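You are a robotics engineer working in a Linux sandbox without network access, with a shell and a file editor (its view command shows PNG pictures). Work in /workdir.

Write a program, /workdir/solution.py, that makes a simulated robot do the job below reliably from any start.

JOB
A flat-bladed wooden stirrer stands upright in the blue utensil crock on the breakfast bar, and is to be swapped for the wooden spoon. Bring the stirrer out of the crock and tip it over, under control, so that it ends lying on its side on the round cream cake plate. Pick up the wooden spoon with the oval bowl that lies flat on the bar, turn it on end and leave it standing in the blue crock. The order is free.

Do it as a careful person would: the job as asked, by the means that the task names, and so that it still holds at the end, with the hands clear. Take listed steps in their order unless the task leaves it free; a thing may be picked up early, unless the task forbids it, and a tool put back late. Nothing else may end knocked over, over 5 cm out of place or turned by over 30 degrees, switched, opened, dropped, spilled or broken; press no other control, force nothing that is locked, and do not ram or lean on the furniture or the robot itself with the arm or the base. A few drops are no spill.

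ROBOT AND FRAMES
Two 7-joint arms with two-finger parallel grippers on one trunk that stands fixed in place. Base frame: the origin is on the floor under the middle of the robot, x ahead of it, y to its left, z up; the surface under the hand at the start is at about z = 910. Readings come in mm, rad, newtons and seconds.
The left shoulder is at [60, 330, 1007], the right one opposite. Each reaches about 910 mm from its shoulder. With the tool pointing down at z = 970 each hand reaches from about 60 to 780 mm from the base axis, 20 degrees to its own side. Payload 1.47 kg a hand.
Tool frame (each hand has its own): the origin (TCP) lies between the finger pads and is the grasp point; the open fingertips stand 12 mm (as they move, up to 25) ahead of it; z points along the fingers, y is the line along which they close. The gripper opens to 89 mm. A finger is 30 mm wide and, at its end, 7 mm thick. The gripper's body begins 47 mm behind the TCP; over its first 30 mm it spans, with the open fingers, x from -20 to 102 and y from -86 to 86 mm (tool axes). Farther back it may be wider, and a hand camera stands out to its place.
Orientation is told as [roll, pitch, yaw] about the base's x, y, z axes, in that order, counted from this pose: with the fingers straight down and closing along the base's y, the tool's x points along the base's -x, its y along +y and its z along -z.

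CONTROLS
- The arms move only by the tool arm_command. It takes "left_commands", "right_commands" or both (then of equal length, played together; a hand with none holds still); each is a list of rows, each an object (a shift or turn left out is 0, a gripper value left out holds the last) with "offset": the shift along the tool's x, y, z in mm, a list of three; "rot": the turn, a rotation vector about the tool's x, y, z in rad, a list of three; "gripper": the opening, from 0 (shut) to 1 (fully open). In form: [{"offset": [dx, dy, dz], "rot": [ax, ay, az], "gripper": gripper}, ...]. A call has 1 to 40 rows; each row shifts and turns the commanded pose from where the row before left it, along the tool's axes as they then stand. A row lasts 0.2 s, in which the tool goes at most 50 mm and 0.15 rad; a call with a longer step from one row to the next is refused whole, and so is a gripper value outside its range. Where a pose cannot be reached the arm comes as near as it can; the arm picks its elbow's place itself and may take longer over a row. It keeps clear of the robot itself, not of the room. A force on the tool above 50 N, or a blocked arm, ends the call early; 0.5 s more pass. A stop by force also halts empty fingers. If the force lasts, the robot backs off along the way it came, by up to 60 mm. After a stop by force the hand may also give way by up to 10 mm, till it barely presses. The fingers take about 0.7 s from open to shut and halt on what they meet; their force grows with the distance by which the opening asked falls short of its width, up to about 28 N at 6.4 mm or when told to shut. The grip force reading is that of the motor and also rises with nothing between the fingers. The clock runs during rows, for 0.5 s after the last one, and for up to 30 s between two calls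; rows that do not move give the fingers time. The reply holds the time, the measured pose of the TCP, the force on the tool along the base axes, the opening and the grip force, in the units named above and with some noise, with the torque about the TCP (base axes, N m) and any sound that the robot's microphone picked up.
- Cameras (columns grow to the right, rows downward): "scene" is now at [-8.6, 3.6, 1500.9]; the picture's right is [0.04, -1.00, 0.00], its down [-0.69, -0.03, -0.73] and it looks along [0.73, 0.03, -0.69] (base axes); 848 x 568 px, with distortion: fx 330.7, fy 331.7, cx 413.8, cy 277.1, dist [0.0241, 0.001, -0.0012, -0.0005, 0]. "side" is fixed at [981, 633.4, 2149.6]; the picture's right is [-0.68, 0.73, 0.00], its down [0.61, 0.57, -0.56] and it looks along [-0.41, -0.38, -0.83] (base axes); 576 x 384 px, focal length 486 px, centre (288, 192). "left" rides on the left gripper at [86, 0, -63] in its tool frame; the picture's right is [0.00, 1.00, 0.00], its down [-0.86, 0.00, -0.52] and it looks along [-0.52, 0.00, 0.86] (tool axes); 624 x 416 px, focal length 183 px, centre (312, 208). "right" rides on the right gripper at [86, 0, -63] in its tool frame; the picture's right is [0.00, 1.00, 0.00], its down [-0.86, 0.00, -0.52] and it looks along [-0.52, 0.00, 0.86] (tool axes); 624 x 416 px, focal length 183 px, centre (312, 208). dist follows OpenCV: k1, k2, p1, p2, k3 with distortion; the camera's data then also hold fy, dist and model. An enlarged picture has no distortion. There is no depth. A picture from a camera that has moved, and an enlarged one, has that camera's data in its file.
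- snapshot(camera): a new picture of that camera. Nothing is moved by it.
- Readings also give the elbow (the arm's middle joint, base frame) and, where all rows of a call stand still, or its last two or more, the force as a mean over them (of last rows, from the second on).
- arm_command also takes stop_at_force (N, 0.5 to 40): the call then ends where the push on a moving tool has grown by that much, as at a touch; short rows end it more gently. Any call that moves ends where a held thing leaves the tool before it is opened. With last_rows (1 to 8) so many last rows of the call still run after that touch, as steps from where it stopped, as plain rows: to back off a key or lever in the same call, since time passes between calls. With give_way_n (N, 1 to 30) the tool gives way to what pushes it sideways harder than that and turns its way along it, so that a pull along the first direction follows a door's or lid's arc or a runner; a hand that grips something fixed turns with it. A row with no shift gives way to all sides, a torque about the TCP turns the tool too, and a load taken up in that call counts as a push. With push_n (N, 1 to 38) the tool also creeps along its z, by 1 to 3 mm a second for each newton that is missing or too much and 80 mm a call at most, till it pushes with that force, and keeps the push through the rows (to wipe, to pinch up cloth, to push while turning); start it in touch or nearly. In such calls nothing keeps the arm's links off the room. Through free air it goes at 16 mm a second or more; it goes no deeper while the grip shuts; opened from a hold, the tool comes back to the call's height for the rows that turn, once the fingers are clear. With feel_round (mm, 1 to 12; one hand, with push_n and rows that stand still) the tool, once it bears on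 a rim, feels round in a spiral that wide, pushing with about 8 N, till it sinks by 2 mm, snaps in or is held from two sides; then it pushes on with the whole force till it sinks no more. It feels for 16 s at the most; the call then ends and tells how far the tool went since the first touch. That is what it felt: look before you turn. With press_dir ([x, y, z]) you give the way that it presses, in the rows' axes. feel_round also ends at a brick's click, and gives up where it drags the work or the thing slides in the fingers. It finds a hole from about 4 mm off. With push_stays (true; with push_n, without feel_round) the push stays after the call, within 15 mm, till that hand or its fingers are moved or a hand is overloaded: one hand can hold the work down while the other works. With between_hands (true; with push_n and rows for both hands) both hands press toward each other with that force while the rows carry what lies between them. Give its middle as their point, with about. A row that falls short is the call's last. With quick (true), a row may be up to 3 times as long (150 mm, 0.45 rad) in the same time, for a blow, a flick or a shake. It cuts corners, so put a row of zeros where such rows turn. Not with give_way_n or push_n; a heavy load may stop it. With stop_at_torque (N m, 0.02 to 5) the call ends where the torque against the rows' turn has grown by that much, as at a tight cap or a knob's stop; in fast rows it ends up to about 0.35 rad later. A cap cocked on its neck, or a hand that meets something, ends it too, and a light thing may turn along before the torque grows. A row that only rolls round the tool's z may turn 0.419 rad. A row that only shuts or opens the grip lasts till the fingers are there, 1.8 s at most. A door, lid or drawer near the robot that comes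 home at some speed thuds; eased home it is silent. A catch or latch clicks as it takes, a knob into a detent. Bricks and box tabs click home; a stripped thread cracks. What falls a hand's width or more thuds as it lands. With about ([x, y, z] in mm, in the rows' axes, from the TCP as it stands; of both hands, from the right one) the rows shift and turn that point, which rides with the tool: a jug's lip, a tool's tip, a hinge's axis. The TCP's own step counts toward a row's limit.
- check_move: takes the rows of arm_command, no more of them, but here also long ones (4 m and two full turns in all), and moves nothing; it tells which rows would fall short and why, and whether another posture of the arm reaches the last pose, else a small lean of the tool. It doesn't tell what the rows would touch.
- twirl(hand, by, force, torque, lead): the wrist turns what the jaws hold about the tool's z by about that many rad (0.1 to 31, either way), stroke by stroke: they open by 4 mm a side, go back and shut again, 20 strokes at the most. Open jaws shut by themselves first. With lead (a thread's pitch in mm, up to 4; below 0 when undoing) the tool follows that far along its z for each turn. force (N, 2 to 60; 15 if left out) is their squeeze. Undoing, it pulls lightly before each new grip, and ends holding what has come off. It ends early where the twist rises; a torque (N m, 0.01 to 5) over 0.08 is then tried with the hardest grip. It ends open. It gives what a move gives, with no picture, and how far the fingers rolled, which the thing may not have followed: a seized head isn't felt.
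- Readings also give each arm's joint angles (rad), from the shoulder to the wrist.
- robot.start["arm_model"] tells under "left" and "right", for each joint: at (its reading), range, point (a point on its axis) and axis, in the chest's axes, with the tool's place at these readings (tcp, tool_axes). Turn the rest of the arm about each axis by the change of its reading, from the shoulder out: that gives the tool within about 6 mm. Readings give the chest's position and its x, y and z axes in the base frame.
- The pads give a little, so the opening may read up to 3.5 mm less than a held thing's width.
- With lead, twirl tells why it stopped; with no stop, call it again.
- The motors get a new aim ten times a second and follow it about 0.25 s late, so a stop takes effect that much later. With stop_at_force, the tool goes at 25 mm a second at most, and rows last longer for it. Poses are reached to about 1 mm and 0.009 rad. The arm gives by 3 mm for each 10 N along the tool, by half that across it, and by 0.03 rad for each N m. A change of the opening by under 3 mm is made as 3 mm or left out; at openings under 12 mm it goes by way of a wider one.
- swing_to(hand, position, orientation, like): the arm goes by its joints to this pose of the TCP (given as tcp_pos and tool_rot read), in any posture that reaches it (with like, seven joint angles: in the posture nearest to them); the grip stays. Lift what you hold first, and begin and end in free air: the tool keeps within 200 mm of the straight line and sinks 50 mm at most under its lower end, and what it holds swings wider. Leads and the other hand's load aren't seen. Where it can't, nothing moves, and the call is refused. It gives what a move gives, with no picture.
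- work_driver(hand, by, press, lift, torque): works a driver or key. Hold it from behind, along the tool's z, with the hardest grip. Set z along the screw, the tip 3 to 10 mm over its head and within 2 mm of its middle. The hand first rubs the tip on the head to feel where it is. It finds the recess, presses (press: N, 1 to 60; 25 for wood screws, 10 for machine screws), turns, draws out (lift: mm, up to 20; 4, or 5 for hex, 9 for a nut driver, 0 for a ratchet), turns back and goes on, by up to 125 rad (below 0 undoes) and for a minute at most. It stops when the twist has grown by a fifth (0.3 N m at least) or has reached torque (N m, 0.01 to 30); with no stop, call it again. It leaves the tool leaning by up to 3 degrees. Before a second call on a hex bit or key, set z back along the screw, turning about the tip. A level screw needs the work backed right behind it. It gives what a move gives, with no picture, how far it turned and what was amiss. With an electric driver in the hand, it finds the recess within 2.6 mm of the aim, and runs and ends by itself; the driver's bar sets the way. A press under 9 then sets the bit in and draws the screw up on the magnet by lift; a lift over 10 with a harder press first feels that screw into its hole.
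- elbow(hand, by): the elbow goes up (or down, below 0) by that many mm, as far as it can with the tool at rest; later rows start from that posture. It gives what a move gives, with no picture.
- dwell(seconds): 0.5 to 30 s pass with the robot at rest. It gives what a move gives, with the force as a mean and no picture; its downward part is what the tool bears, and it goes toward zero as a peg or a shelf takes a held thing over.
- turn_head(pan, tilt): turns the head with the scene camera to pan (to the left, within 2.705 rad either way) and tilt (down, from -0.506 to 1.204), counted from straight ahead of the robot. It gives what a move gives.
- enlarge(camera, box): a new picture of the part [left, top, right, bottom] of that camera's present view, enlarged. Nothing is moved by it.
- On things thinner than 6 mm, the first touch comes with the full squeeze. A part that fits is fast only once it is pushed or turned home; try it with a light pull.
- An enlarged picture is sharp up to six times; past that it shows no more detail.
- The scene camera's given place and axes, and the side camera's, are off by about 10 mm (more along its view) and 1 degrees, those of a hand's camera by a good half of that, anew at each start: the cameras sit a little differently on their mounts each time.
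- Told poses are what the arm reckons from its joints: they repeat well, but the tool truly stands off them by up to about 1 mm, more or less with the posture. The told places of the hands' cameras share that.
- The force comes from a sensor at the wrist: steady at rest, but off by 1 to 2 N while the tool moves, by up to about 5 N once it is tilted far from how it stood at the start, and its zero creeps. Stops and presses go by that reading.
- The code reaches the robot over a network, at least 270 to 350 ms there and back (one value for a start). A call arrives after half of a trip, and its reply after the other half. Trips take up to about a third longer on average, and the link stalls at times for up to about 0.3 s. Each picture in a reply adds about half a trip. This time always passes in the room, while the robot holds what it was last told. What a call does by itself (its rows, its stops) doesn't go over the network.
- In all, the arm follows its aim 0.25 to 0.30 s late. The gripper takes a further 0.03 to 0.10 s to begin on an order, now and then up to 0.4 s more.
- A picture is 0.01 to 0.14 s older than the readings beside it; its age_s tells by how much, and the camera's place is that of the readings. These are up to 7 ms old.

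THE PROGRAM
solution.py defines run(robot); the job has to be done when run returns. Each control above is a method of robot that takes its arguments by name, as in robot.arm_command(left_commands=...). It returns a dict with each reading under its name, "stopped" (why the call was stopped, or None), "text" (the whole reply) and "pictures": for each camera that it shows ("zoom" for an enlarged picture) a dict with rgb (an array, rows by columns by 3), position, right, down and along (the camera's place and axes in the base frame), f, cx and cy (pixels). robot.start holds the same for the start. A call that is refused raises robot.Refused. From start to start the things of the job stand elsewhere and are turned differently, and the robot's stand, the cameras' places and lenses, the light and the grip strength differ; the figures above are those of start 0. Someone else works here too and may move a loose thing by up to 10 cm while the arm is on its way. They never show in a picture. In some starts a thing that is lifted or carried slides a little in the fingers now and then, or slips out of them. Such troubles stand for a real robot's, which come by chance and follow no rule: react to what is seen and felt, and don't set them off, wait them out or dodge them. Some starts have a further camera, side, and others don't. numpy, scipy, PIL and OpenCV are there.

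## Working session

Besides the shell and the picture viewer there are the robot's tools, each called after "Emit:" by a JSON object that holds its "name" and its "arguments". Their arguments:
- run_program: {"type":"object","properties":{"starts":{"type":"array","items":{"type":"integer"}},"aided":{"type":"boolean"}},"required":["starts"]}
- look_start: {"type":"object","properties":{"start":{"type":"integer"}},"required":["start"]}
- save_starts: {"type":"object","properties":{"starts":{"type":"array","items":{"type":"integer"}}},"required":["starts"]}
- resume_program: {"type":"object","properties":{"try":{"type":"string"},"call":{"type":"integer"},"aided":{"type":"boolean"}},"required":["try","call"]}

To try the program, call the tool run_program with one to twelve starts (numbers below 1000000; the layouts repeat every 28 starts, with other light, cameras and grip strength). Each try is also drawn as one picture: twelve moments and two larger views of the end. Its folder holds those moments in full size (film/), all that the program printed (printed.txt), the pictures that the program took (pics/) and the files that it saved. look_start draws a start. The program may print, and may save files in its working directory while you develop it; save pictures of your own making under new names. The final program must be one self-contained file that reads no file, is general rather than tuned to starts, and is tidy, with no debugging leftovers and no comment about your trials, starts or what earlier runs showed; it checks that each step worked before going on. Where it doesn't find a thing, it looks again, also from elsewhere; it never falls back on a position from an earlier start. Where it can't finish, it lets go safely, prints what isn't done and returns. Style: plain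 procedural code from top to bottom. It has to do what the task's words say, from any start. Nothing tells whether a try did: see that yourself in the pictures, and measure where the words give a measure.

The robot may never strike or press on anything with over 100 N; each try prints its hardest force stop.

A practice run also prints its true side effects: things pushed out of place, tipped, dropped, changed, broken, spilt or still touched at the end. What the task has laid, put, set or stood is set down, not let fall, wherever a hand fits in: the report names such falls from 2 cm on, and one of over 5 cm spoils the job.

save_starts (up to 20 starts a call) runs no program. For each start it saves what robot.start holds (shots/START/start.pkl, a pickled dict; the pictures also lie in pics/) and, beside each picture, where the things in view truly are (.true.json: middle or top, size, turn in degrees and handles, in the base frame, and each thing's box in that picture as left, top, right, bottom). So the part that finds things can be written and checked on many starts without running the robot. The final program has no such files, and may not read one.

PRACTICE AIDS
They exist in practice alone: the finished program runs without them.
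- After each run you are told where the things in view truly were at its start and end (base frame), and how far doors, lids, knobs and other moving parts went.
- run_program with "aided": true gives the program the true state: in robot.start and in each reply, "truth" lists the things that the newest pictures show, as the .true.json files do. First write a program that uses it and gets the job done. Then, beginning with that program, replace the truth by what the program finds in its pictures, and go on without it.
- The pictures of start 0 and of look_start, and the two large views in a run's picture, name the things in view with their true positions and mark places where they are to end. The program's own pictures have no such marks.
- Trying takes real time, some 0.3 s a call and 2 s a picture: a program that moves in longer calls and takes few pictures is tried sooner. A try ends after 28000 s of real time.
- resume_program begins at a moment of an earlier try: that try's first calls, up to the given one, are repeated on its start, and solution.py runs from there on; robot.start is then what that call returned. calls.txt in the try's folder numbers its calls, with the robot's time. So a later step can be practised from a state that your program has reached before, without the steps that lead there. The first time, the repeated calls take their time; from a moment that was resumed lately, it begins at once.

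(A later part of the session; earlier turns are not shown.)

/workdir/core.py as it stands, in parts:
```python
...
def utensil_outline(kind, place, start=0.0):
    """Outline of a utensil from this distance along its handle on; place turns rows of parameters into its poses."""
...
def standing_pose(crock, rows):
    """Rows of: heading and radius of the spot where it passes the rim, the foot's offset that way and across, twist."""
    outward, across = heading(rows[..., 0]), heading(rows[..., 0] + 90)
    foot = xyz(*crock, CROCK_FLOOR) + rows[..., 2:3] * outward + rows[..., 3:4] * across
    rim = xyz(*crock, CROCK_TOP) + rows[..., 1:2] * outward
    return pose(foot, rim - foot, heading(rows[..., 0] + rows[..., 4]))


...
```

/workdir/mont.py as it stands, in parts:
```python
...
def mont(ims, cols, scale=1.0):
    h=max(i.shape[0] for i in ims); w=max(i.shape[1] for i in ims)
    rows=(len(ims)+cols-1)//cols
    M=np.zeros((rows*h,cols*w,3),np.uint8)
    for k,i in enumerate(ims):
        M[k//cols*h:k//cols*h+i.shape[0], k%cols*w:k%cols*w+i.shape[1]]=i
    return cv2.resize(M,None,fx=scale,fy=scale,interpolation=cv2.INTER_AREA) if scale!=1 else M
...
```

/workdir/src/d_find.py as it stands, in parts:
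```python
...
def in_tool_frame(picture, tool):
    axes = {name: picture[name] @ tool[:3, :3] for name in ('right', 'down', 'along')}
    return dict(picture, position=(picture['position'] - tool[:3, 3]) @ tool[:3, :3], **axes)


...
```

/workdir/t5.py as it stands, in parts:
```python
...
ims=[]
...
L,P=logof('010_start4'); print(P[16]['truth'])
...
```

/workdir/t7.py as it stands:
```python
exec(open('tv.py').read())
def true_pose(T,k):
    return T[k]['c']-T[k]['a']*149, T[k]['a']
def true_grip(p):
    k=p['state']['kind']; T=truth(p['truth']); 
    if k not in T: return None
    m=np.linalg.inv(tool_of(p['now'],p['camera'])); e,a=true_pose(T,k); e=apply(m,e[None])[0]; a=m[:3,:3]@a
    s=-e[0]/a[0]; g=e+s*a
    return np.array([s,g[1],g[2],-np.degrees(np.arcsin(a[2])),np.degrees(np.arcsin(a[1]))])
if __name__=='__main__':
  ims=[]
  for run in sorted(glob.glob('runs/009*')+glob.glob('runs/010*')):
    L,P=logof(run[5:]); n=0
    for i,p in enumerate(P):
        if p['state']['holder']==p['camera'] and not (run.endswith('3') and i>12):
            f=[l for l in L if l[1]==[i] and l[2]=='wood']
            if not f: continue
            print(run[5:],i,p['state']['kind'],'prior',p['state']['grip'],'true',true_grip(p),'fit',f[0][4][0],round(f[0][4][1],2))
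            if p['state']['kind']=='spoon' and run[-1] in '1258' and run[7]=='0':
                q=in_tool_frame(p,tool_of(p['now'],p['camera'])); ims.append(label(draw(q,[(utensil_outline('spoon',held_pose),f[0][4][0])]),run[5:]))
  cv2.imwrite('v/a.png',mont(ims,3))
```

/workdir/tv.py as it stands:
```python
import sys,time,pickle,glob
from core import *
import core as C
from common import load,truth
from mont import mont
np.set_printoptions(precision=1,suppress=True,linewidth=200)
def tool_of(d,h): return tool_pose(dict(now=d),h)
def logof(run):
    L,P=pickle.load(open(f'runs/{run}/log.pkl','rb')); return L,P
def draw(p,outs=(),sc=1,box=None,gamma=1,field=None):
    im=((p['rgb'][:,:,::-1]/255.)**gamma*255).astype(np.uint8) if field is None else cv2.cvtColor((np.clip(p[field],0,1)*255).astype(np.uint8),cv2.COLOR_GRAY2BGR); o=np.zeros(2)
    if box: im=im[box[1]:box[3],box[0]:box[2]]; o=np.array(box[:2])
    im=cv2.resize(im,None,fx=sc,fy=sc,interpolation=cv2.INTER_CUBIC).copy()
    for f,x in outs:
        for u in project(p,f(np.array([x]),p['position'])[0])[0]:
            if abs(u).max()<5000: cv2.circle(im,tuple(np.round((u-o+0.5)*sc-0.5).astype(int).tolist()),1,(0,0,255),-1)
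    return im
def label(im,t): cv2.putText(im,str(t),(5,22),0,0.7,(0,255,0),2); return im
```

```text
-----------------------------------------------------------------------------------------------------------------------------------------------------------------------------------------------------------------------------------------------------------------------------------------------------------------------------------------------------------------------------------------------------------------------------------------------------------------------------------------------------------------------------------------------------------------------------------------------------------------------------------------------------------------------------------------------------------------------------------------------------------------------------------------------------------------------------------------------------------------------------------------------------------------------------------------------------------------------------------------------------------------------------------------------------------------------------------------------------------------------------------------------------------------------------------------------------------------------------------------------------------------------------------------------------------------------------------------------------------------------------------------------------------------------------------------------------------------------------------------------------------------------------------------------------------------------------------------------------------------------------------------------------------------------------------------------------------------------------------------------------------------------------------------------------------------------------------------------------------------------------------------------------------------------------------------------------------------------------------------------------------------------------------------------------------------------------------------------------------------------------------------------------------------------------------------------------------------------------------------------------------------------------------------------------------------------------------------------------------------------------------------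----------------------------------------------------------------------------------------------------------------------------------------------------------------------------------------------------------

start 21: the program ran to its end; ended at 273 s after 158 calls; force stops 0; side effects: none; picture: runs/014_start21/film.png
truly, at the start (base frame, mm): wooden spatula middle [698.0, 67.0, 1068.0], turned -177.0 degrees; cake plate middle [427.0, -273.0, 919.0], turned 94.0 degrees; wooden spoon middle [558.0, 322.0, 918.0], turned 60.0 degrees; honey pot middle [647.0, -314.0, 975.0], turned 180.0 degrees; oil cruet middle [716.0, -228.0, 985.0], turned 180.0 degrees; pepper grinder middle [725.0, -291.0, 979.0], turned 180.0 degrees
truly, at the end (base frame, mm): wooden spatula middle [428.0, -274.0, 933.0], turned 50.0 degrees; cake plate middle [427.0, -273.0, 919.0], turned 94.0 degrees; wooden spoon middle [733.0, 109.0, 1069.0], turned 107.0 degrees; honey pot middle [647.0, -314.0, 975.0], turned 180.0 degrees
----------------------------------------------------------------------------------------------------------------------------------------------------------------------------------------------------------------------------------------------------------------------------------------------------------------------------------------------------------------------------------------------------------------------------------------------------------------------------------------------------------------------------------------------------------------------------------------------------------------------------------------------------------------------------------------------------------------------------------------------------------------------------------------------------------------------------------------------------------------------------------------------------------------------------------------------------------------------------------------------------------------------------------------------------------------------------------------------------------------------------------------------------------------------------------------------------------------------------------------------------------------------------------------------------------------------------------------------------------------------------------------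-----------------------------------------------------------------------------------------------------------------------------------------------------------------------------------------------------------------------------------------------------------------------------------------------------------------------------------------------------------------------------------------------------------------------------------------------------------------------------------------------------------------------------------------------------------------------------------------------------------------------------------------------------------------------------------------------------------------------------------------------------------------------------------------------------------------------------------------------------------------------------------------------------------------------------------------------------------------------------------------------------------------------------------------------------------------------------------------------------------------------------------------------------------------------------------------------------------

start 22: the program ran to its end; ended at 329 s after 189 calls; force stops 0; side effects: none; picture: runs/014_start22/film.png
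truly, at the start (base frame, mm): wooden spatula middle [697.0, 17.0, 1068.0], turned -82.0 degrees; cake plate middle [389.0, -269.0, 919.0], turned -81.0 degrees; wooden spoon middle [525.0, 279.0, 918.0], turned 31.0 degrees; pot of utensils top [695.0, 65.0, 920.0], turned 52.0 degrees
truly, at the end (base frame, mm): wooden spatula middle [389.0, -269.0, 933.0], turned -50.0 degrees; cake plate middle [389.0, -269.0, 919.0], turned -81.0 degrees; wooden spoon middle [652.0, 40.0, 1065.0], turned -152.0 degrees; pot of utensils top [695.0, 65.0, 920.0], turned 52.0 degrees; honey pot middle [597.0, -264.0, 975.0], turned 180.0 degrees; pepper grinder middle [675.0, -241.0, 979.0], turned 180.0 degrees; oil cruet middle [666.0, -178.0, 985.0], turned 180.0 degrees; oil pourer middle [723.0, -350.0, 980.0], turned 136.0 degrees
truly, parts that move: frother button slides from 0 (shut) to 2 (open) mm: -0 at the start, -0 to -0 on the way, -0 at the end
-------------------------------------------------------------------------------------------------------------------------------------------------------------------------------------------------------------------------------------------------------------------------------------------------------------------------------------------------------------------------------------------------------------------------------------------------------------------------------------------------------------------------------------------------------------------------------------------------------------------------------------------------------------------------------------------------------------------------------------------------------------------------------------------------------------------------------------------------------------------------------------------------------------------------------------------------------------------------------------------------------------------------------------------------------------------------------------------------------------------------------------------------------------------------------------------------------------------------------------------------------------------------------------------------------------------------------------------------------------------------------------------------------------------------------------------------------------------------------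--------------------------------------------------------------------------------------------------------------------------------------------------------------------------------------------------------------------------------------------------------------------------------------------------------------------------------------------------------------------------------------------------------------------------------------------------------------------------------------------------------------------------------------------------------------------------------------------------------------------------------------------------------------------------------------------------------------------------------------------------------------------------------------------------------------------------------------------------------------------------------------------------------------------------------------------------------------------------------------------------------------------------------------------------------------------------------------------------------------------
```

```bash
cd /workdir; cat > sm.sh <<'E'
#!/bin/sh
for d in $(ls -d runs/$1_start* | sort -V); do echo "== $d"; grep -E 'Setback|Done|Not done|>> (take|lay|stand)' $d/printed.txt | cut -c1-110 | sed 's/array.*)) / /; s/{}//; s/>> //' | tr '\n' '|'; echo; grep -E 'TRUE.*spoon' $d/printed.txt | tail -2 | tr '\n' '|'; echo; done
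E
chmod +x sm.sh; ./sm.sh 014
```

```text
== runs/014_start10
take_standing ('right',)  16.8|lay_down ('right',) {'on_plate': True} 57.9|take_lying ('left', 'spoon',   94.1|stand_in_crock ('left',)  127.9|Done: the stirrer lies on the plate and the spoon stands in the crock.|
      TRUE 88 wooden spoon [690.0, 128.0, 1069.0] 103.0 95 [919.0, 1218.0]|      TRUE 91 wooden spoon [689.0, 132.0, 1068.0] 103.0 97 [919.0, 1218.0]|
== runs/014_start12
take_standing ('right',)  17.4|lay_down ('right',) {'on_plate': True} 52.8|take_lying ('left', 'spoon',   89.1|stand_in_crock ('left',)  123.6|Done: the stirrer lies on the plate and the spoon stands in the crock.|
      TRUE 84 wooden spoon [518.0, 52.0, 1068.0] -148.0 99 [919.0, 1217.0]|      TRUE 87 wooden spoon [513.0, 49.0, 1066.0] -148.0 102 [918.0, 1214.0]|
== runs/014_start13
take_standing ('right',)  18.6|lay_down ('right',) {'on_plate': True} 55.4|take_lying ('left', 'spoon',   91.8|stand_in_crock ('left',)  142.2|Done: the stirrer lies on the plate and the spoon stands in the crock.|
      TRUE 91 wooden spoon [419.0, 111.0, 1068.0] 65.0 97 [919.0, 1217.0]|      TRUE 94 wooden spoon [417.0, 116.0, 1062.0] 53.0 107 [916.0, 1209.0]|
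== runs/014_start14
take_lying ('right', 'stirrer',   17.9|Setback: no clear way was found for the right arm|take_lying ('left', 'stirrer',   27.5|Setback: no clear way was found for the left arm|Setback: neither hand gets at the stirrer|take_standing ('right',)  43.9|Setback: the crock was not found|take_standing ('right',)  88.6|lay_down ('right',) {'on_plate': True} 123.8|take_lying ('left', 'spoon',   174.9|stand_in_crock ('left',)  206.4|Done: the stirrer lies on the plate and the spoon stands in the crock.|
      TRUE 131 wooden spoon [722.0, 13.0, 1060.0] 105.0 106 [913.0, 1208.0]|      TRUE 132 wooden spoon [720.0, 12.0, 1060.0] 106.0 105 [913.0, 1208.0]|
== runs/014_start15
take_standing ('right',)  16.8|lay_down ('right',) {'on_plate': True} 57.4|take_lying ('left', 'spoon',   102.4|stand_in_crock ('left',)  134.1|Done: the stirrer lies on the plate and the spoon stands in the crock.|
      TRUE 89 wooden spoon [525.0, 148.0, 1069.0] 93.0 96 [919.0, 1218.0]|      TRUE 92 wooden spoon [525.0, 152.0, 1068.0] 94.0 97 [919.0, 1217.0]|
== runs/014_start16
Setback: the stirrer was not found|take_standing ('right',)  28.1|lay_down ('right',) {'on_plate': True} 64.4|take_lying ('left', 'spoon',   100.1|stand_in_crock ('left',)  153.2|Done: the stirrer lies on the plate and the spoon stands in the crock.|
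      TRUE 104 wooden spoon [693.0, 147.0, 1068.0] -145.0 97 [919.0, 1217.0]|      TRUE 107 wooden spoon [688.0, 143.0, 1060.0] -144.0 111 [917.0, 1203.0]|
== runs/014_start17
take_standing ('right',)  18.9|lay_down ('right',) {'on_plate': True} 59.9|take_lying ('left', 'spoon',   100.0|stand_in_crock ('left',)  137.3|Done: the stirrer lies on the plate and the spoon stands in the crock.|
      TRUE 93 wooden spoon [644.0, -35.0, 1068.0] -146.0 98 [919.0, 1217.0]|      TRUE 96 wooden spoon [636.0, -41.0, 1065.0] -145.0 104 [917.0, 1212.0]|
== runs/014_start18
take_standing ('right',)  18.2|lay_down ('right',) {'on_plate': True} 57.6|take_lying ('left', 'spoon',   96.7|stand_in_crock ('left',)  129.2|Done: the stirrer lies on the plate and the spoon stands in the crock.|
      TRUE 85 wooden spoon [495.0, -3.0, 1068.0] 82.0 96 [919.0, 1218.0]|      TRUE 88 wooden spoon [496.0, 2.0, 1068.0] 82.0 99 [918.0, 1217.0]|
== runs/014_start19
take_standing ('right',)  20.1|lay_down ('right',) {'on_plate': True} 58.3|take_lying ('left', 'spoon',   94.3|stand_in_crock ('left',)  125.6|Done: the stirrer lies on the plate and the spoon stands in the crock.|
      TRUE 85 wooden spoon [658.0, 156.0, 1068.0] 103.0 98 [919.0, 1217.0]|      TRUE 88 wooden spoon [655.0, 166.0, 1063.0] 103.0 107 [918.0, 1208.0]|
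== runs/014_start20
take_standing ('right',)  17.8|lay_down ('right',) {'on_plate': True} 55.1|take_lying ('left', 'spoon',   91.0|stand_in_crock ('left',)  125.5|Done: the stirrer lies on the plate and the spoon stands in the crock.|
      TRUE 89 wooden spoon [463.0, 51.0, 1068.0] 71.0 96 [919.0, 1218.0]|      TRUE 92 wooden spoon [465.0, 56.0, 1061.0] 70.0 109 [917.0, 1205.0]|
== runs/014_start21
take_standing ('right',)  20.4|lay_down ('right',) {'on_plate': True} 54.8|take_lying ('left', 'spoon',   90.4|stand_in_crock ('left',)  139.3|take_standing ('left',)  192.8|stand_in_crock ('left',)  226.6|Done: the stirrer lies on the plate and the spoon stands in the crock.|
      TRUE 140 wooden spoon [733.0, 110.0, 1085.0] 107.0 85 [934.0, 1235.0]|      TRUE 141 wooden spoon [733.0, 109.0, 1069.0] 107.0 84 [919.0, 1219.0]|
== runs/014_start22
take_standing ('right',)  18.3|lay_down ('right',) {'on_plate': True} 61.0|take_lying ('left', 'spoon',   101.3|Setback: the spoon slipped out of the left hand|take_lying ('left', 'spoon',   144.2|Setback: the spoon slipped out of the left hand|take_lying ('left', 'spoon',   185.3|Setback: the spoon slipped out of the left hand|take_lying ('left', 'spoon',   240.4|stand_in_crock ('left',)  273.7|Done: the stirrer lies on the plate and the spoon stands in the crock.|
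      TRUE 172 wooden spoon [661.0, 45.0, 1067.0] -150.0 99 [919.0, 1216.0]|      TRUE 175 wooden spoon [652.0, 40.0, 1065.0] -152.0 104 [918.0, 1211.0]|
```

```bash
cd /workdir && awk '/take_lying/{f=1} f' runs/014_start22/printed.txt | grep -v 'route\|crock_outline\|disc_outline\|^---\|travel right\|lying {' | cut -c1-150 | awk '/look_round/{skip=1} /take_lying/{skip=0} !skip' | head -90
```

```text
>> take_lying ('left', 'spoon', array([526.42, 274.25, 916.  ,  30.43,   0.  ])) {} 101.3
   travel left 12 price 0.0 [ 0.12  0.09 -0.05  1.69  0.    1.37  0.6 ] tcp [ 563.  296. 1055.] z [ 0. -0. -1.] 2.8 t 115.9
   fit wood utensil_outline [23] [526.6 279.9 924.   30.6   1.9] 0.63 0.1
   fit wood utensil_outline [23] [526.5 279.9 925.7  30.6   2.1] 0.64 0.1
   glide left [562.2 300.6 984.6] goal [562.  300.8 984.4] False [-0.4, -0.1, 0.4] 43.6 t 120.4
   fit wood utensil_outline [24] [526.5 279.9 923.1  30.6   1.1] 0.69 0.1
   fit wood utensil_outline [24] [526.5 279.9 923.1  30.6   1.1] 0.69 0.1
   glide left [562.7 301.6 952.8] goal [563.  301.5 952.9] False [0.0, -0.3, 0.2] 43.6 t 123.3
   NOTE 70 stopped in row 15 (left hand): the force on the tool changed by as much as was asked; the commanded pose now lies on the row's line, as far
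   glide left [563.2 301.3 935.2] goal [563.4 301.8 928.9] True [0.0, 0.3, 1.2] 43.6 t 127.2
   glide left [563.4 301.3 937. ] goal [563.2 301.3 937.4] False [0.0, -0.1, -0.1] 43.6 t 128.3
   fit wood utensil_outline [25] [191.8   1.   14.2  -0.1   5.3] 0.64 0.3
   gripped [191.82   1.05  14.15  -0.09   5.27]
      TRUE 75 wooden spoon [526.0, 281.0, 918.0] 31.0 13 [905.0, 931.0]
   NOTE 75 stopped in row 5 (left hand): the held thing left the tool; the commanded pose is now the measured one []
Setback: the spoon slipped out of the left hand
   glide left [ 561.6  301.2 1060.2] goal [ 562.   300.9 1061. ] False [0.3, -0.1, -0.4] 40.0 t 136.9
>> take_lying ('left', 'spoon', array([524.05, 281.48, 916.  ,  30.88,   0.  ])) {} 144.2
   travel left 12 price 0.0 [ 0.14  0.08 -0.09  1.7   0.01  1.37  0.58] tcp [ 561.  304. 1055.] z [ 0. -0. -1.] 2.3 t 157.8
   fit wood utensil_outline [31] [526.7 281.8 924.   30.9   1.9] 0.67 0.2
   fit wood utensil_outline [31] [526.7 281.7 925.1  30.9   1.9] 0.68 0.2
   glide left [562.3 303.  985.1] goal [561.9 302.8 984.3] False [0.2, -0.6, 0.4] 44.4 t 162.3
   fit wood utensil_outline [32] [527.2 281.8 923.3  30.8   1. ] 0.72 0.1
   fit wood utensil_outline [32] [527.2 281.8 923.3  30.8   1. ] 0.72 0.1
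   glide left [563.4 303.2 953. ] goal [563.7 303.6 953.1] False [0.5, 0.0, 0.6] 44.4 t 165.2
   NOTE 95 stopped in row 15 (left hand): the force on the tool changed by as much as was asked; the commanded pose now lies on the row's line, as far
   glide left [563.7 303.2 935.2] goal [564.1 303.8 929.1] True [-0.4, 0.0, 0.7] 44.4 t 169.1
   glide left [563.7 303.1 937. ] goal [563.7 303.2 937.4] False [0.0, -0.1, 0.1] 44.4 t 170.2
   fit wood utensil_outline [33] [191.4   1.   14.5   0.   -1.6] 0.69 0.2
   gripped [191.41   0.98  14.5    0.03  -1.57]
      TRUE 100 wooden spoon [529.0, 283.0, 918.0] 30.0 0 [910.0, 926.0]
   NOTE 100 stopped in row 6 (left hand): the held thing left the tool; the commanded pose is now the measured one []
Setback: the spoon slipped out of the left hand
   glide left [ 561.7  303.9 1077.2] goal [ 562.   303.7 1077.8] False [0.4, -0.3, 0.1] 40.0 t 178.6
>> take_lying ('left', 'spoon', array([530.11, 276.74, 916.  ,  29.95,   0.  ])) {} 185.3
   travel left 12 price 0.0 [-0.11  0.1   0.18  1.67 -0.02  1.37  0.6 ] tcp [ 567.  298. 1055.] z [ 0. -0. -1.] 1.9 t 199.4
   fit wood utensil_outline [39] [529.7 283.8 924.   30.    1.8] 0.64 0.1
   fit wood utensil_outline [39] [529.9 283.8 926.   30.    2.2] 0.65 0.2
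      TRUE 117 wooden spoon [474.0, 274.0, 918.0] 31.0 0 [910.0, 926.0]
   glide left [565.6 304.4 985.1] goal [565.3 304.3 984.3] False [-0.3, 0.6, 0.5] 44.0 t 204.7
   fit wood utensil_outline [40] [504.8 289.5 932.   29.    4.8] 0.41 0.1
   fit wood utensil_outline [40] [477.3 275.4 924.4  30.    1. ] 0.72 0.1
   glide left [ 563.7  303.2 1064.8] goal [ 563.3  302.9 1065.1] False [0.3, 0.4, -0.4] 44.0 t 208.2
   travel left 12 price 0.0 [-0.1  -0.11  0.18  1.88  0.    1.35  0.59] tcp [ 512.  296. 1064.] z [ 0.02  0.01 -1.  ] 2.1 t 211.7
   fit wood utensil_outline [41] [475.  274.7 925.3  30.    1.9] 0.65 0.1
   fit wood utensil_outline [41] [475.1 274.7 925.4  30.    1.9] 0.65 0.1
   glide left [510.  294.7 985.5] goal [510.6 295.2 985.7] False [0.1, 0.1, 0.4] 44.0 t 216.5
   fit wood utensil_outline [42] [475.  274.6 923.   30.1   1. ] 0.71 0.2
   fit wood utensil_outline [42] [474.9 274.5 923.   30.2   0.9] 0.71 0.2
   glide left [512.7 295.7 952.6] goal [511.7 295.9 952.7] False [0.4, -0.2, -0.1] 44.0 t 219.6
   NOTE 126 stopped in row 14 (left hand): the force on the tool changed by as much as was asked; the commanded pose now lies on the row's line, as fa
   glide left [512.4 295.7 935. ] goal [512.1 296.1 928.8] True [0.3, -0.3, 0.3] 44.0 t 223.3
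   glide left [512.  295.8 936.9] goal [512.4 295.7 937.2] False [0.3, -0.1, 0.5] 44.0 t 224.5
   fit wood utensil_outline [43] [191.7   1.   14.3   0.2   5.1] 0.7 0.2
   gripped [191.71   1.04  14.26   0.2    5.14]
   NOTE 131 stopped in row 5 (left hand): the held thing left the tool; the commanded pose is now the measured one []
Setback: the spoon slipped out of the left hand
   glide left [ 510.3  295.6 1061.3] goal [ 510.9  295.3 1061. ] False [0.1, -0.2, 0.0] 40.0 t 232.6
>> take_lying ('left', 'spoon', array([480.46, 275.04, 916.  ,  32.99,   0.  ])) {} 240.4
   travel left 12 price 0.0 [ 0.04 -0.07  0.03  1.87  0.    1.35  0.64] tcp [ 517.  298. 1055.] z [ 0. -0. -1.] 2.1 t 255.4
   fit wood utensil_outline [50] [476.6 274.4 924.   29.7   1.6] 0.67 0.2
   fit wood utensil_outline [50] [476.6 274.5 924.8  29.7   1.6] 0.67 0.2
   glide left [511.8 295.  984.4] goal [512.4 294.9 984.2] False [0.3, 0.0, 0.0] 44.0 t 259.9
   fit wood utensil_outline [51] [476.8 274.3 923.1  29.8   1. ] 0.71 0.1
   fit wood utensil_outline [51] [476.8 274.2 923.   29.8   1.1] 0.71 0.1
   glide left [514.1 294.8 952.5] goal [513.7 295.4 952.8] False [0.4, -0.1, 0.3] 44.0 t 262.8
   NOTE 152 stopped in row 15 (left hand): the force on the tool changed by as much as was asked; the commanded pose now lies on the row's line, as fa
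   glide left [514.1 295.2 934.9] goal [514.1 295.6 928.8] True [0.2, -0.1, 0.4] 44.0 t 266.8
   glide left [514.1 295.1 936.9] goal [514.1 295.2 937.1] False [0.2, -0.4, 0.1] 44.0 t 267.8
   fit wood utensil_outline [52] [191.9   0.9  14.4   0.3   4.6] 0.69 0.2
   gripped [191.86   0.94  14.37   0.31   4.65]
      TRUE 157 wooden spoon [475.0, 273.0, 994.0] 30.0 0 [985.0, 1003.0]
   glide left [ 513.   295.2 1013.2] goal [ 513.9  295.4 1012.8] False [0.8, -0.1, -0.4] 11.2 t 273.7
>> stand_in_crock ('left',) {} 273.7
   fit wood utensil_outline [53] [191.7   1.1  14.4  -0.1   6.1] 0.63 0.2
      TRUE 159 wooden spoon [563.0, 219.0, 1112.0] 26.0 34 [1022.0, 1202.0]
      TRUE 160 wooden spoon [646.0, 150.0, 1260.0] 8.0 67 [1118.0, 1403.0]
      TRUE 161 wooden spoon [667.0, 127.0, 1257.0] 8.0 75 [1109.0, 1405.0]
   glide left [ 664.2  121.3 1305.6] goal [ 664.4  122.3 1305. ] False [1.2, 0.4, -1.7] 11.2 t 284.6
      TRUE 162 wooden spoon [684.0, 100.0, 1256.0] 5.0 81 [1106.0, 1406.0]
   glide left [ 675.5   93.3 1303. ] goal [ 676.3   93.1 1303. ] False [1.3, 0.3, -1.3] 10.8 t 286.7
      TRUE 163 wooden spoon [701.0, 65.0, 1255.0] -8.0 90 [1106.0, 1405.0]
   glide left [ 684.6   57.4 1301. ] goal [ 684.2   57.6 1301.6] False [1.3, 0.1, -1.6] 10.8 t 289.1
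   travel left 96 price 0.0 [ 0.63  0.32  0.11  1.36 -1.65  1.22  1.69] tcp [ 684.   58. 1302.] z [0.89 0.46 0.  ] 4.6 t 289.1
   fit wood utensil_outline [54] [191.9   1.3  14.4  -1.9   7.6] 0.81 0.1
      TRUE 167 wooden spoon [697.0, 65.0, 1241.0] -160.0 92 [1092.0, 1391.0]
   glide left [ 679.8   56.7 1286.1] goal [ 680.1   55.6 1285.6] False [1.7, 0.1, -1.3] 10.8 t 292.4
   fit wood utensil_outline [57] [192.1   0.7  14.4  -1.8   3.1] 0.77 0.2
      TRUE 171 wooden spoon [661.0, 44.0, 1083.0] -153.0 99 [934.0, 1232.0]
   glide left [ 638.9   33.4 1125.1] goal [ 638.9   33.6 1125.9] False [1.9, 0.2, -1.1] 10.8 t 301.6
```

```bash
cd /workdir && grep -v 'route\|^---' runs/014_start14/printed.txt | cut -c1-150 | awk '/take_lying..left., .spoon/{exit} {print}' | grep -v 'TRUE.*\(grinder\|cruet\|pourer\|honey\|frother\)' | head -110
```

```text
      TRUE 1 wooden spatula [770.0, 7.0, 1068.0] 58.0 91 [917.0, 1219.0]
      TRUE 1 cake plate [497.0, -312.0, 919.0] 92.0 0 [910.0, 929.0]
      TRUE 1 wooden spoon [518.0, 358.0, 918.0] -11.0 0 [910.0, 926.0]
   glide left [ 292.1  130.9 1298.1] goal [ 292.2  130.8 1298.1] False [0.0, 0.1, 0.1] 88.8 t 1.1
   glide right [ 283.2 -147.9 1284.8] goal [ 283.2 -147.8 1285. ] False [0.2, -0.1, 0.1] 88.8 t 2.3
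>> look_round (0,) {} 2.3
   travel right 0 price 0.0 [-0.72 -0.72  0.2   1.94  0.8   1.62 -0.88] tcp [ 400. -290. 1285.] z [ 0.5   0.42 -0.76] 1.3 t 10.4
   fit dark finger_outline [None, 0] [ 3.7  1.2 -0.5] 0.44 0.3
   travel left 0 price 0.0 [-0.08 -0.64 -0.26  1.9   0.44  1.46 -0.78] tcp [ 400.  370. 1285.] z [ 0.5  -0.42 -0.76] 1.2 t 17.9
   fit dark finger_outline [None, 1] [ 3.   3.3 -1.5] 0.53 0.3
   fit blue crock_outline [2] [763.5 -52.1] 0.41 0.1
   fit blue crock_outline [3, 4] [740.8 -27. ] 0.43 0.1
   fit blue crock_outline [2] [763.5 -52.2] 0.41 0.1
   fit blue crock_outline [3] [741.  -30.2] 0.51 0.1
   fit blue crock_outline [4] [743.2 -24.5] 0.43 0.1
   fit cream disc_outline [2] [ 482.7 -316.8  136.7] 0.58 0.1
   fit cream disc_outline [4] [ 497.  -308.6  131.4] 0.6 0.0
   fit dark disc_outline [2, 4] [ 798.1 -273.5  155. ] 0.26 0.2
   fit wood utensil_outline [2, 3, 4] [ 52.   48.3  27.8  -1.5 164.8] 0.25 0.5
   fit wood utensil_outline [2] [489.  358.2 933.1 -10.1   0. ] 0.66 0.4
   fit wood utensil_outline [5] [502.4 373.9 908.3 -11.4   1.2] 0.58 0.1
   fit wood utensil_outline [5] [465.9 343.5 957.9  -8.9  -1.6] 0.74 0.2
   fit wood utensil_outline [2] [1140.1   10.2  914.6  181.9    0. ] 0.6 0.3
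   fit wood utensil_outline [6] [1115.5    7.8  930.7  182.1    2.6] 0.39 0.2
   fit wood utensil_outline [6] [1174.8    5.8  894.4  181.9    3. ] 0.38 0.1
   lying {'stirrer': array([1145.41,    7.39,  916.  ,  182.14,    0.  ]), 'spoon': array([504.67, 368.17, 916.  ,  -8.94,   0.  ])}
>> take_lying ('right', 'stirrer', array([1145.41,    7.39,  916.  ,  182.14,    0.  ])) {} 17.9
Setback: no clear way was found for the right arm
>> take_lying ('left', 'stirrer', array([1145.41,    7.39,  916.  ,  182.14,    0.  ])) {} 27.5
Setback: no clear way was found for the left arm
Setback: neither hand gets at the stirrer
>> look_round (1,) {} 30.9
   travel left 0 price 0.0 [-0.01 -0.54 -0.09  1.88  0.5   1.33 -0.68] tcp [ 450.  270. 1285.] z [ 0.47 -0.46 -0.76] 0.1 t 35.0
   travel right 0 price 0.0 [-0.36 -0.58  0.28  1.87  0.69  1.34 -0.66] tcp [ 450. -190. 1285.] z [ 0.47  0.46 -0.76] 0.9 t 42.3
   fit blue crock_outline [7] [772.3 -54.1] 0.38 0.1
   fit blue crock_outline [8, 9] [741.5 -27.4] 0.39 0.2
   fit blue crock_outline [7] [772.3 -54.1] 0.38 0.1
   fit blue crock_outline [8] [741.4 -30.5] 0.46 0.1
   fit blue crock_outline [9] [741.9 -25.2] 0.37 0.1
   fit cream disc_outline [7] [ 479.8 -317.6  137. ] 0.57 0.1
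   fit cream disc_outline [9] [ 498.  -308.2  131.4] 0.57 0.1
   fit wood utensil_outline [7, 8, 9] [ 51.4  48.2  31.9  -3.3 100.4] 0.43 0.6
   fit wood utensil_outline [8] [516.  358.9 933.9 -11.2   0. ] 0.6 0.4
   fit wood utensil_outline [10] [511.  364.8 908.9 -10.7  -3. ] 0.51 0.2
   fit wood utensil_outline [10] [512.5 358.1 938.9 -11.4   1.6] 0.65 0.2
   lying {'spoon': array([514.26, 362.84, 916.  , -11.44,   0.  ])}
>> take_standing ('right',) {} 43.9
      TRUE 32 utensil crock [740.0, -30.0, 990.0] -168.0 0 [910.0, 1070.0]
   travel right 36 price 0.0 [ 1.    0.64 -0.09  1.33 -1.59  1.38  1.87] tcp [ 642.   79. 1117.] z [ 0.9  -0.44 -0.  ] 3.0 t 63.1
   fit blue crock_outline [11, 12, 13] [741.1 -29.3] 0.22 0.2
   fit wood utensil_outline [11, 11, 12, 13] [ 51.1  50.4  34.5  -4.  106.2] 0.54 0.7
   glide right [ 719.    43.2 1116.5] goal [ 719.1   41.7 1117. ] False [-3.8, 3.8, -6.0] 60.0 t 71.2
   fit blue crock_outline [14, 15, 16] [749.  -32.1] 0.07 0.3
Setback: the crock was not found
   glide right [ 647.1   77.1 1116.9] goal [ 646.9   77.6 1116.1] False [-3.8, 3.8, -6.1] 60.0 t 76.4
>> look_round (2,) {} 76.4
   travel right 0 price 0.0 [ 0.21 -0.87 -0.02  2.1   0.15  1.21 -0.04] tcp [ 370. -240. 1285.] z [ 0.6   0.27 -0.76] 0.2 t 84.6
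   travel left 0 price 0.0 [-0.13 -0.86 -0.07  2.08  0.35  1.33 -0.4 ] tcp [ 370.  320. 1285.] z [ 0.6  -0.27 -0.76] 0.2 t 88.6
   fit blue crock_outline [17] [755.5 -49.2] 0.42 0.1
   fit blue crock_outline [18, 19] [742.2 -28.3] 0.43 0.1
   fit blue crock_outline [17] [755.4 -49.2] 0.42 0.1
   fit blue crock_outline [18] [740.8 -30.1] 0.48 0.1
   fit blue crock_outline [19] [744.7 -26.2] 0.44 0.1
   fit cream disc_outline [17] [ 487.  -317.5  136.1] 0.6 0.1
   fit cream disc_outline [19] [ 497.3 -309.6  131.5] 0.6 0.0
   fit wood utensil_outline [17, 18, 19] [ 52.9  48.1  30.5  -0.9 175.8] 0.33 0.5
   fit wood utensil_outline [17] [489.8 353.  934.  -10.3   0. ] 0.67 0.3
   fit wood utensil_outline [20] [504.4 369.6 909.2 -10.5   0.1] 0.56 0.1
   fit wood utensil_outline [20] [468.6 337.1 958.9  -8.4  -2.3] 0.73 0.1
   lying {'spoon': array([508.01, 364.08, 916.  ,  -8.39,   0.  ])}
>> take_standing ('right',) {} 88.6
   travel right 82 price 0.28 [ 0.08  0.07  0.29  1.83  1.31  0.37 -1.49] tcp [ 675.  -79. 1173.] z [ 0.67  0.63 -0.38] 1.9 t 101.6
   fit blue crock_outline [21, 22, 23] [742.4 -27.9] 0.33 0.2
   fit wood utensil_outline [21, 21, 22, 23] [56.6 43.1  9.   4.  92.3] 0.53 0.6
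   glide right [ 732.3  -21.8 1143. ] goal [ 732.7  -21.6 1143.1] False [-3.3, 1.6, -3.5] 60.0 t 109.0
   fit blue crock_outline [24, 25, 26] [738.4 -27.9] 0.31 0.3
   fit wood utensil_outline [24, 24, 25, 26] [51.4 44.1  9.9  1.  98.8] 0.39 0.8
   glide right [ 764.6    6.7 1119.4] goal [ 764.5    6.9 1119.2] False [-3.6, 1.4, -3.4] 60.0 t 115.1
   fit wood utensil_outline [27] [203.5   2.3  10.8  15.9 -69.5] 0.28 0.1
   gripped [203.49   2.27  10.8   15.86 -69.47]
      TRUE 70 wooden spatula [743.0, -28.0, 1265.0] -133.0 88 [1114.0, 1415.0]
   glide right [ 731.3  -36.9 1314.2] goal [ 730.1  -35.9 1313.6] False [-3.4, 2.1, -4.9] 11.2 t 123.8
>> lay_down ('right',) {'on_plate': True} 123.8
   fit wood utensil_outline [28] [222.4   4.7  10.8   2.4 -62. ] 0.24 0.2
      TRUE 72 wooden spatula [692.0, -90.0, 1298.0] 116.0 76 [1153.0, 1442.0]
      TRUE 73 wooden spatula [573.0, -166.0, 1170.0] 83.0 101 [1052.0, 1289.0]
      TRUE 74 wooden spatula [493.0, -280.0, 1050.0] 73.0 135 [976.0, 1124.0]
   travel right 24 price 0.0 [ 0.02  0.27  0.13  1.36  0.1   1.87 -1.25] tcp [ 510. -238. 1078.] z [-0.37  0.08 -0.93] 4.1 t 133.9
   fit wood utensil_outline [29] [227.5   7.2  10.8  -1.4 -60.5] 0.24 0.1
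   fit cream disc_outline [30] [ 496.4 -307.6  130.1] 0.6 0.1
      TRUE 77 wooden spatula [490.0, -272.0, 968.0] 72.0 136 [899.0, 1037.0]
   glide right [ 507.1 -230.3  994.1] goal [ 507.2 -230.8  993.7] False [1.9, -1.0, 1.6] 11.2 t 139.6
   fit wood utensil_outline [31] [206.6   8.6  10.8 -18.9 -47. ] 0.26 0.1
   fit cream disc_outline [32] [ 496.7 -307.1  129.2] 0.54 0.1
      TRUE 80 wooden spatula [491.0, -274.0, 1052.0] 73.0 136 [978.0, 1125.0]
   glide right [ 507.1 -232.5 1078.9] goal [ 507.2 -230.8 1078.7] False [2.5, -0.9, -0.1] 10.8 t 143.2
      TRUE 81 wooden spatula [482.0, -284.0, 1037.0] 64.0 132 [935.0, 1139.0]
   travel right 24 price 0.0 [-0.12  0.13  0.07  1.6   0.4   1.74 -1.39] tcp [ 502. -253. 1073.] z [-0.29  0.41 -0.87] 2.2 t 146.9
   fit wood utensil_outline [33] [206.5   7.3  10.8 -16.6 -51.3] 0.32 0.1
   fit cream disc_outline [34] [ 495.7 -308.4  131. ] 0.43 0.1
      TRUE 84 wooden spatula [487.0, -295.0, 967.0] 73.0 136 [899.0, 1034.0]
      TRUE 84 cake plate [493.0, -324.0, 919.0] 94.0 0 [910.0, 929.0]
   glide right [ 502.6 -255.7  989.4] goal [ 502.2 -254.9  989.4] False [1.5, 0.8, 1.8] 10.8 t 152.5
   fit wood utensil_outline [35] [196.3   1.1  10.8   2.4 -73.2] 0.49 0.1
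   fit cream disc_outline [36] [ 492.9 -319.5  129.4] 0.53 0.1
      TRUE 87 wooden spatula [494.0, -319.0, 959.0] 81.0 138 [929.0, 989.0]
      TRUE 87 cake plate [493.0, -326.0, 919.0] 94.0 0 [910.0, 929.0]
   glide right [ 504.5 -273.2  970.2] goal [ 504.  -273.8  969.7] False [1.9, 0.3, 0.1] 10.8 t 155.8
      TRUE 88 wooden spatula [493.0, -320.0, 944.0] 80.0 139 [913.0, 976.0]
   NOTE 88 stopped in row 14 (right hand): the force on the tool changed by as much as was asked; the commanded pose now lies on the row's line, as fa
```

```bash
cd /workdir && for d in runs/011* runs/014*; do echo -n "${d:5} "; grep -E 'fit wood utensil_outline \[[0-9]+,' $d/printed.txt | head -3 | sed 's/.*\] \[/[/; s/ 0\.[0-9]$//' | tr '\n' ' '; grep -m1 gripped $d/printed.txt; done | tr -s ' '; cat > t20.py <<'E'
exec(open('t7.py').read().split("if __name__")[0])
run=sys.argv[1]; L,P=logof(run); ims=[]
for i in map(int,sys.argv[2:]):
    p=P[i]; st=p['state']; outs=[]
    for l in L:
        if i in l[1] and l[2]=='wood':
            if len(l[1])>1: outs=[(utensil_outline(st['in_crock'],lambda s:standing_pose(np.array(cr),s),155),l[4][0])]
            elif st['holder']==p['camera']: p=in_tool_frame(p,tool_of(p['now'],p['camera'])); outs=[(utensil_outline(st['kind'],held_pose,215),l[4][0])]; print(i,true_grip(P[i]),l[4])
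            break
        if l[2]=='blue' and len(l[1])>1: cr=l[4][0]
    ims.append(label(draw(p,outs,416/p['rgb'].shape[0])[:,:621],f"{i} {p['camera']}"))
cv2.imwrite('v/a.png',cv2.resize(mont(ims,3),None,fx=0.8,fy=0.8,interpolation=cv2.INTER_AREA))
E
python t20.py 014_start14 2 3 4 11 14 15 21 24 27 28 29 35
```

```text
011_start1 [103. 51.1 34.4 -4.1 104.9] 0.52 [100.4 48.1 31.6 -3.3 108.6] 0.55 [ 94.4 47.4 32.9 -10.5 111.8] 0.51 gripped [200.12 0.03 11.17 8.02 -17.21]
011_start10 [-72.4 49.4 34.1 3.8 95.8] 0.47 [-75.3 49.2 32.4 -2.4 93.4] 0.61 [-73.3 48.7 30.6 0.3 96. ] 0.55 gripped [196.67 -0.28 11.44 -0.16 -6.36]
011_start11 [-162.5 50.7 32.4 -0.5 96.1] 0.59 [-162.2 48.4 27.9 -1.5 95. ] 0.5 [-162.5 49.1 28.2 -3. 94.5] 0.51 gripped [196.9 -0.07 12.37 0.28 8.48]
011_start3 [-150.8 48.8 29.7 -2.7 95.5] 0.78 [-152.6 51.2 29.3 -3.4 96.7] 0.57 [-145.4 52.3 28.8 4.5 89.6] 0.51 gripped [196.43 0.94 10.15 8.23 -7.65]
011_start4 [-115.3 47.3 23.4 -1.6 94.3] 0.63 [-117.1 53.6 35.2 0.8 89.3] 0.61 [-113.1 54.6 37.8 3.9 86.6] 0.58 gripped [198.43 1.28 11.89 -0.35 13.85]
011_start6 [144.6 49.8 32.5 -2.8 97.3] 0.64 [142.7 47.2 28.4 -4.4 97. ] 0.56 1.0 [139.9 46.7 28.1 -7. 99.5] 0.57 gripped [197.38 -0.03 14.51 8.16 -10.84]
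011_start7 [-38.4 50.3 33.4 -4. 98.1] 0.62 [-38.3 48.9 31.4 -2.5 99.6] 0.66 [-39. 47.6 26.6 -1.6 103.1] 0.62 gripped [197.65 -0.39 8.23 0.16 -19.11]
011_start8 [-36.6 50.3 32.3 -4.3 96.9] 0.65 [-38.5 46.2 28.7 -5.1 98.1] 0.71 [-37.1 46. 27.9 -3.7 98.2] 0.69 gripped [199.62 -0.07 9.94 0.28 -13.47]
014_start10 [-72.7 49.3 33.2 0.8 94.5] 0.47 [-76.7 48.6 31.8 -4.1 96.4] 0.65 [-73. 48.2 30.6 -1.9 98.7] 0.59 gripped [196.21 -0.07 9.7 0.33 -5.08]
014_start12 [-16.3 48.4 27.9 -5.2 99.6] 0.54 [-15.4 50. 33.4 -4. 96.9] 0.61 [-15.9 47.9 28.1 -5.4 100.2] 0.52 1.0 gripped [198.9 -0.32 12.32 7.72 2.45]
014_start13 [133.2 48.3 29.4 0.9 99.5] 0.41 [134.7 49.4 29.2 0.1 99.7] 0.51 [133.7 49.9 32. -3.4 101.7] 0.52 gripped [198.31 -0.28 10.04 16.02 -18.37]
014_start14 [ 52. 48.3 27.8 -1.5 164.8] 0.25 [ 51.4 48.2 31.9 -3.3 100.4] 0.43 [ 51.1 50.4 34.5 -4. 106.2] 0.54 gripped [203.49 2.27 10.8 15.86 -69.47]
014_start15 [133.3 51.7 35.8 -10.3 105.1] 0.43 [135.1 50.8 33. -8.2 103.8] 0.38 [135.6 49.9 30.4 -7.4 101.4] 0.44 gripped [198.57 -0.5 9.09 7.75 11.1 ]
014_start16 [-53.1 50.5 42.7 19.3 -12.7] 0.22 [-56.1 49.7 32.7 2.4 94.6] 0.36 [-56.3 50.1 32.3 1.5 94.2] 0.53 gripped [197.46 -0.3 9.92 -0.06 1.06]
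014_start17 [-57.8 50.8 30.9 -2.4 96.7] 0.56 [-56.1 51.8 31.8 -1.2 91.3] 0.65 [-55.3 50.9 30.8 4.8 91. ] 0.6 gripped [198.72 0.22 8.51 0.02 9.5 ]
014_start18 [59.8 50.3 29.1 -0.2 93.6] 0.62 [63.5 47.8 28.8 3.8 89.9] 0.68 [57.9 48.4 31.2 -2.1 98.4] 0.59 gripped [199.39 -0.24 10.68 8.24 1.15]
014_start19 [-193. 48.4 27.3 -5.8 99.3] 0.51 [-193.7 49.5 31.8 -4.2 101.4] 0.52 [-196.5 47. 28.4 -6.6 102.7] 0.49 gripped [197.16 -0.34 10.91 16. 8.03]
014_start20 [-82.5 46.8 25.4 -1.1 96.5] 0.41 [-84.3 47. 26.5 -1.9 99.6] 0.38 [-79.5 45.8 26.2 4.5 92. ] 0.43 gripped [198.4 -0.32 11.55 15.93 1.75]
014_start21 [175.9 48.1 27.5 -0.3 99.7] 0.41 [174.1 50.2 29.5 -1.6 95.9] 0.47 [172.7 51.2 34.2 -5.1 102. ] 0.45 gripped [195.19 -1.69 4.8 16.21 13.64]
014_start22 [-89.5 47.7 27. -5. 100.4] 0.51 [-90.4 48.9 30.1 -5.2 100.7] 0.68 [-88.5 47.5 27.6 -3.6 96.6] 0.57 gripped [199.18 1.41 11.57 -0.18 -9.95]
27 [194.9   2.1  12.1  20.6  -0.2] (array([203.5,   2.3,  10.8,  15.9, -69.5]), np.float32(0.2769904))
28 [195.2   1.1  11.5  21.2  -0.3] (array([222.4,   4.7,  10.8,   2.4, -62. ]), np.float32(0.23656593))
29 [196.6   0.9  11.3  21.1  -0.3] (array([227.5,   7.2,  10.8,  -1.4, -60.5]), np.float32(0.24276829))
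35 [195.9   0.    9.    0.6   0.1] (array([196.3,   1.1,  10.8,   2.4, -73.2]), np.float32(0.48744914))
```

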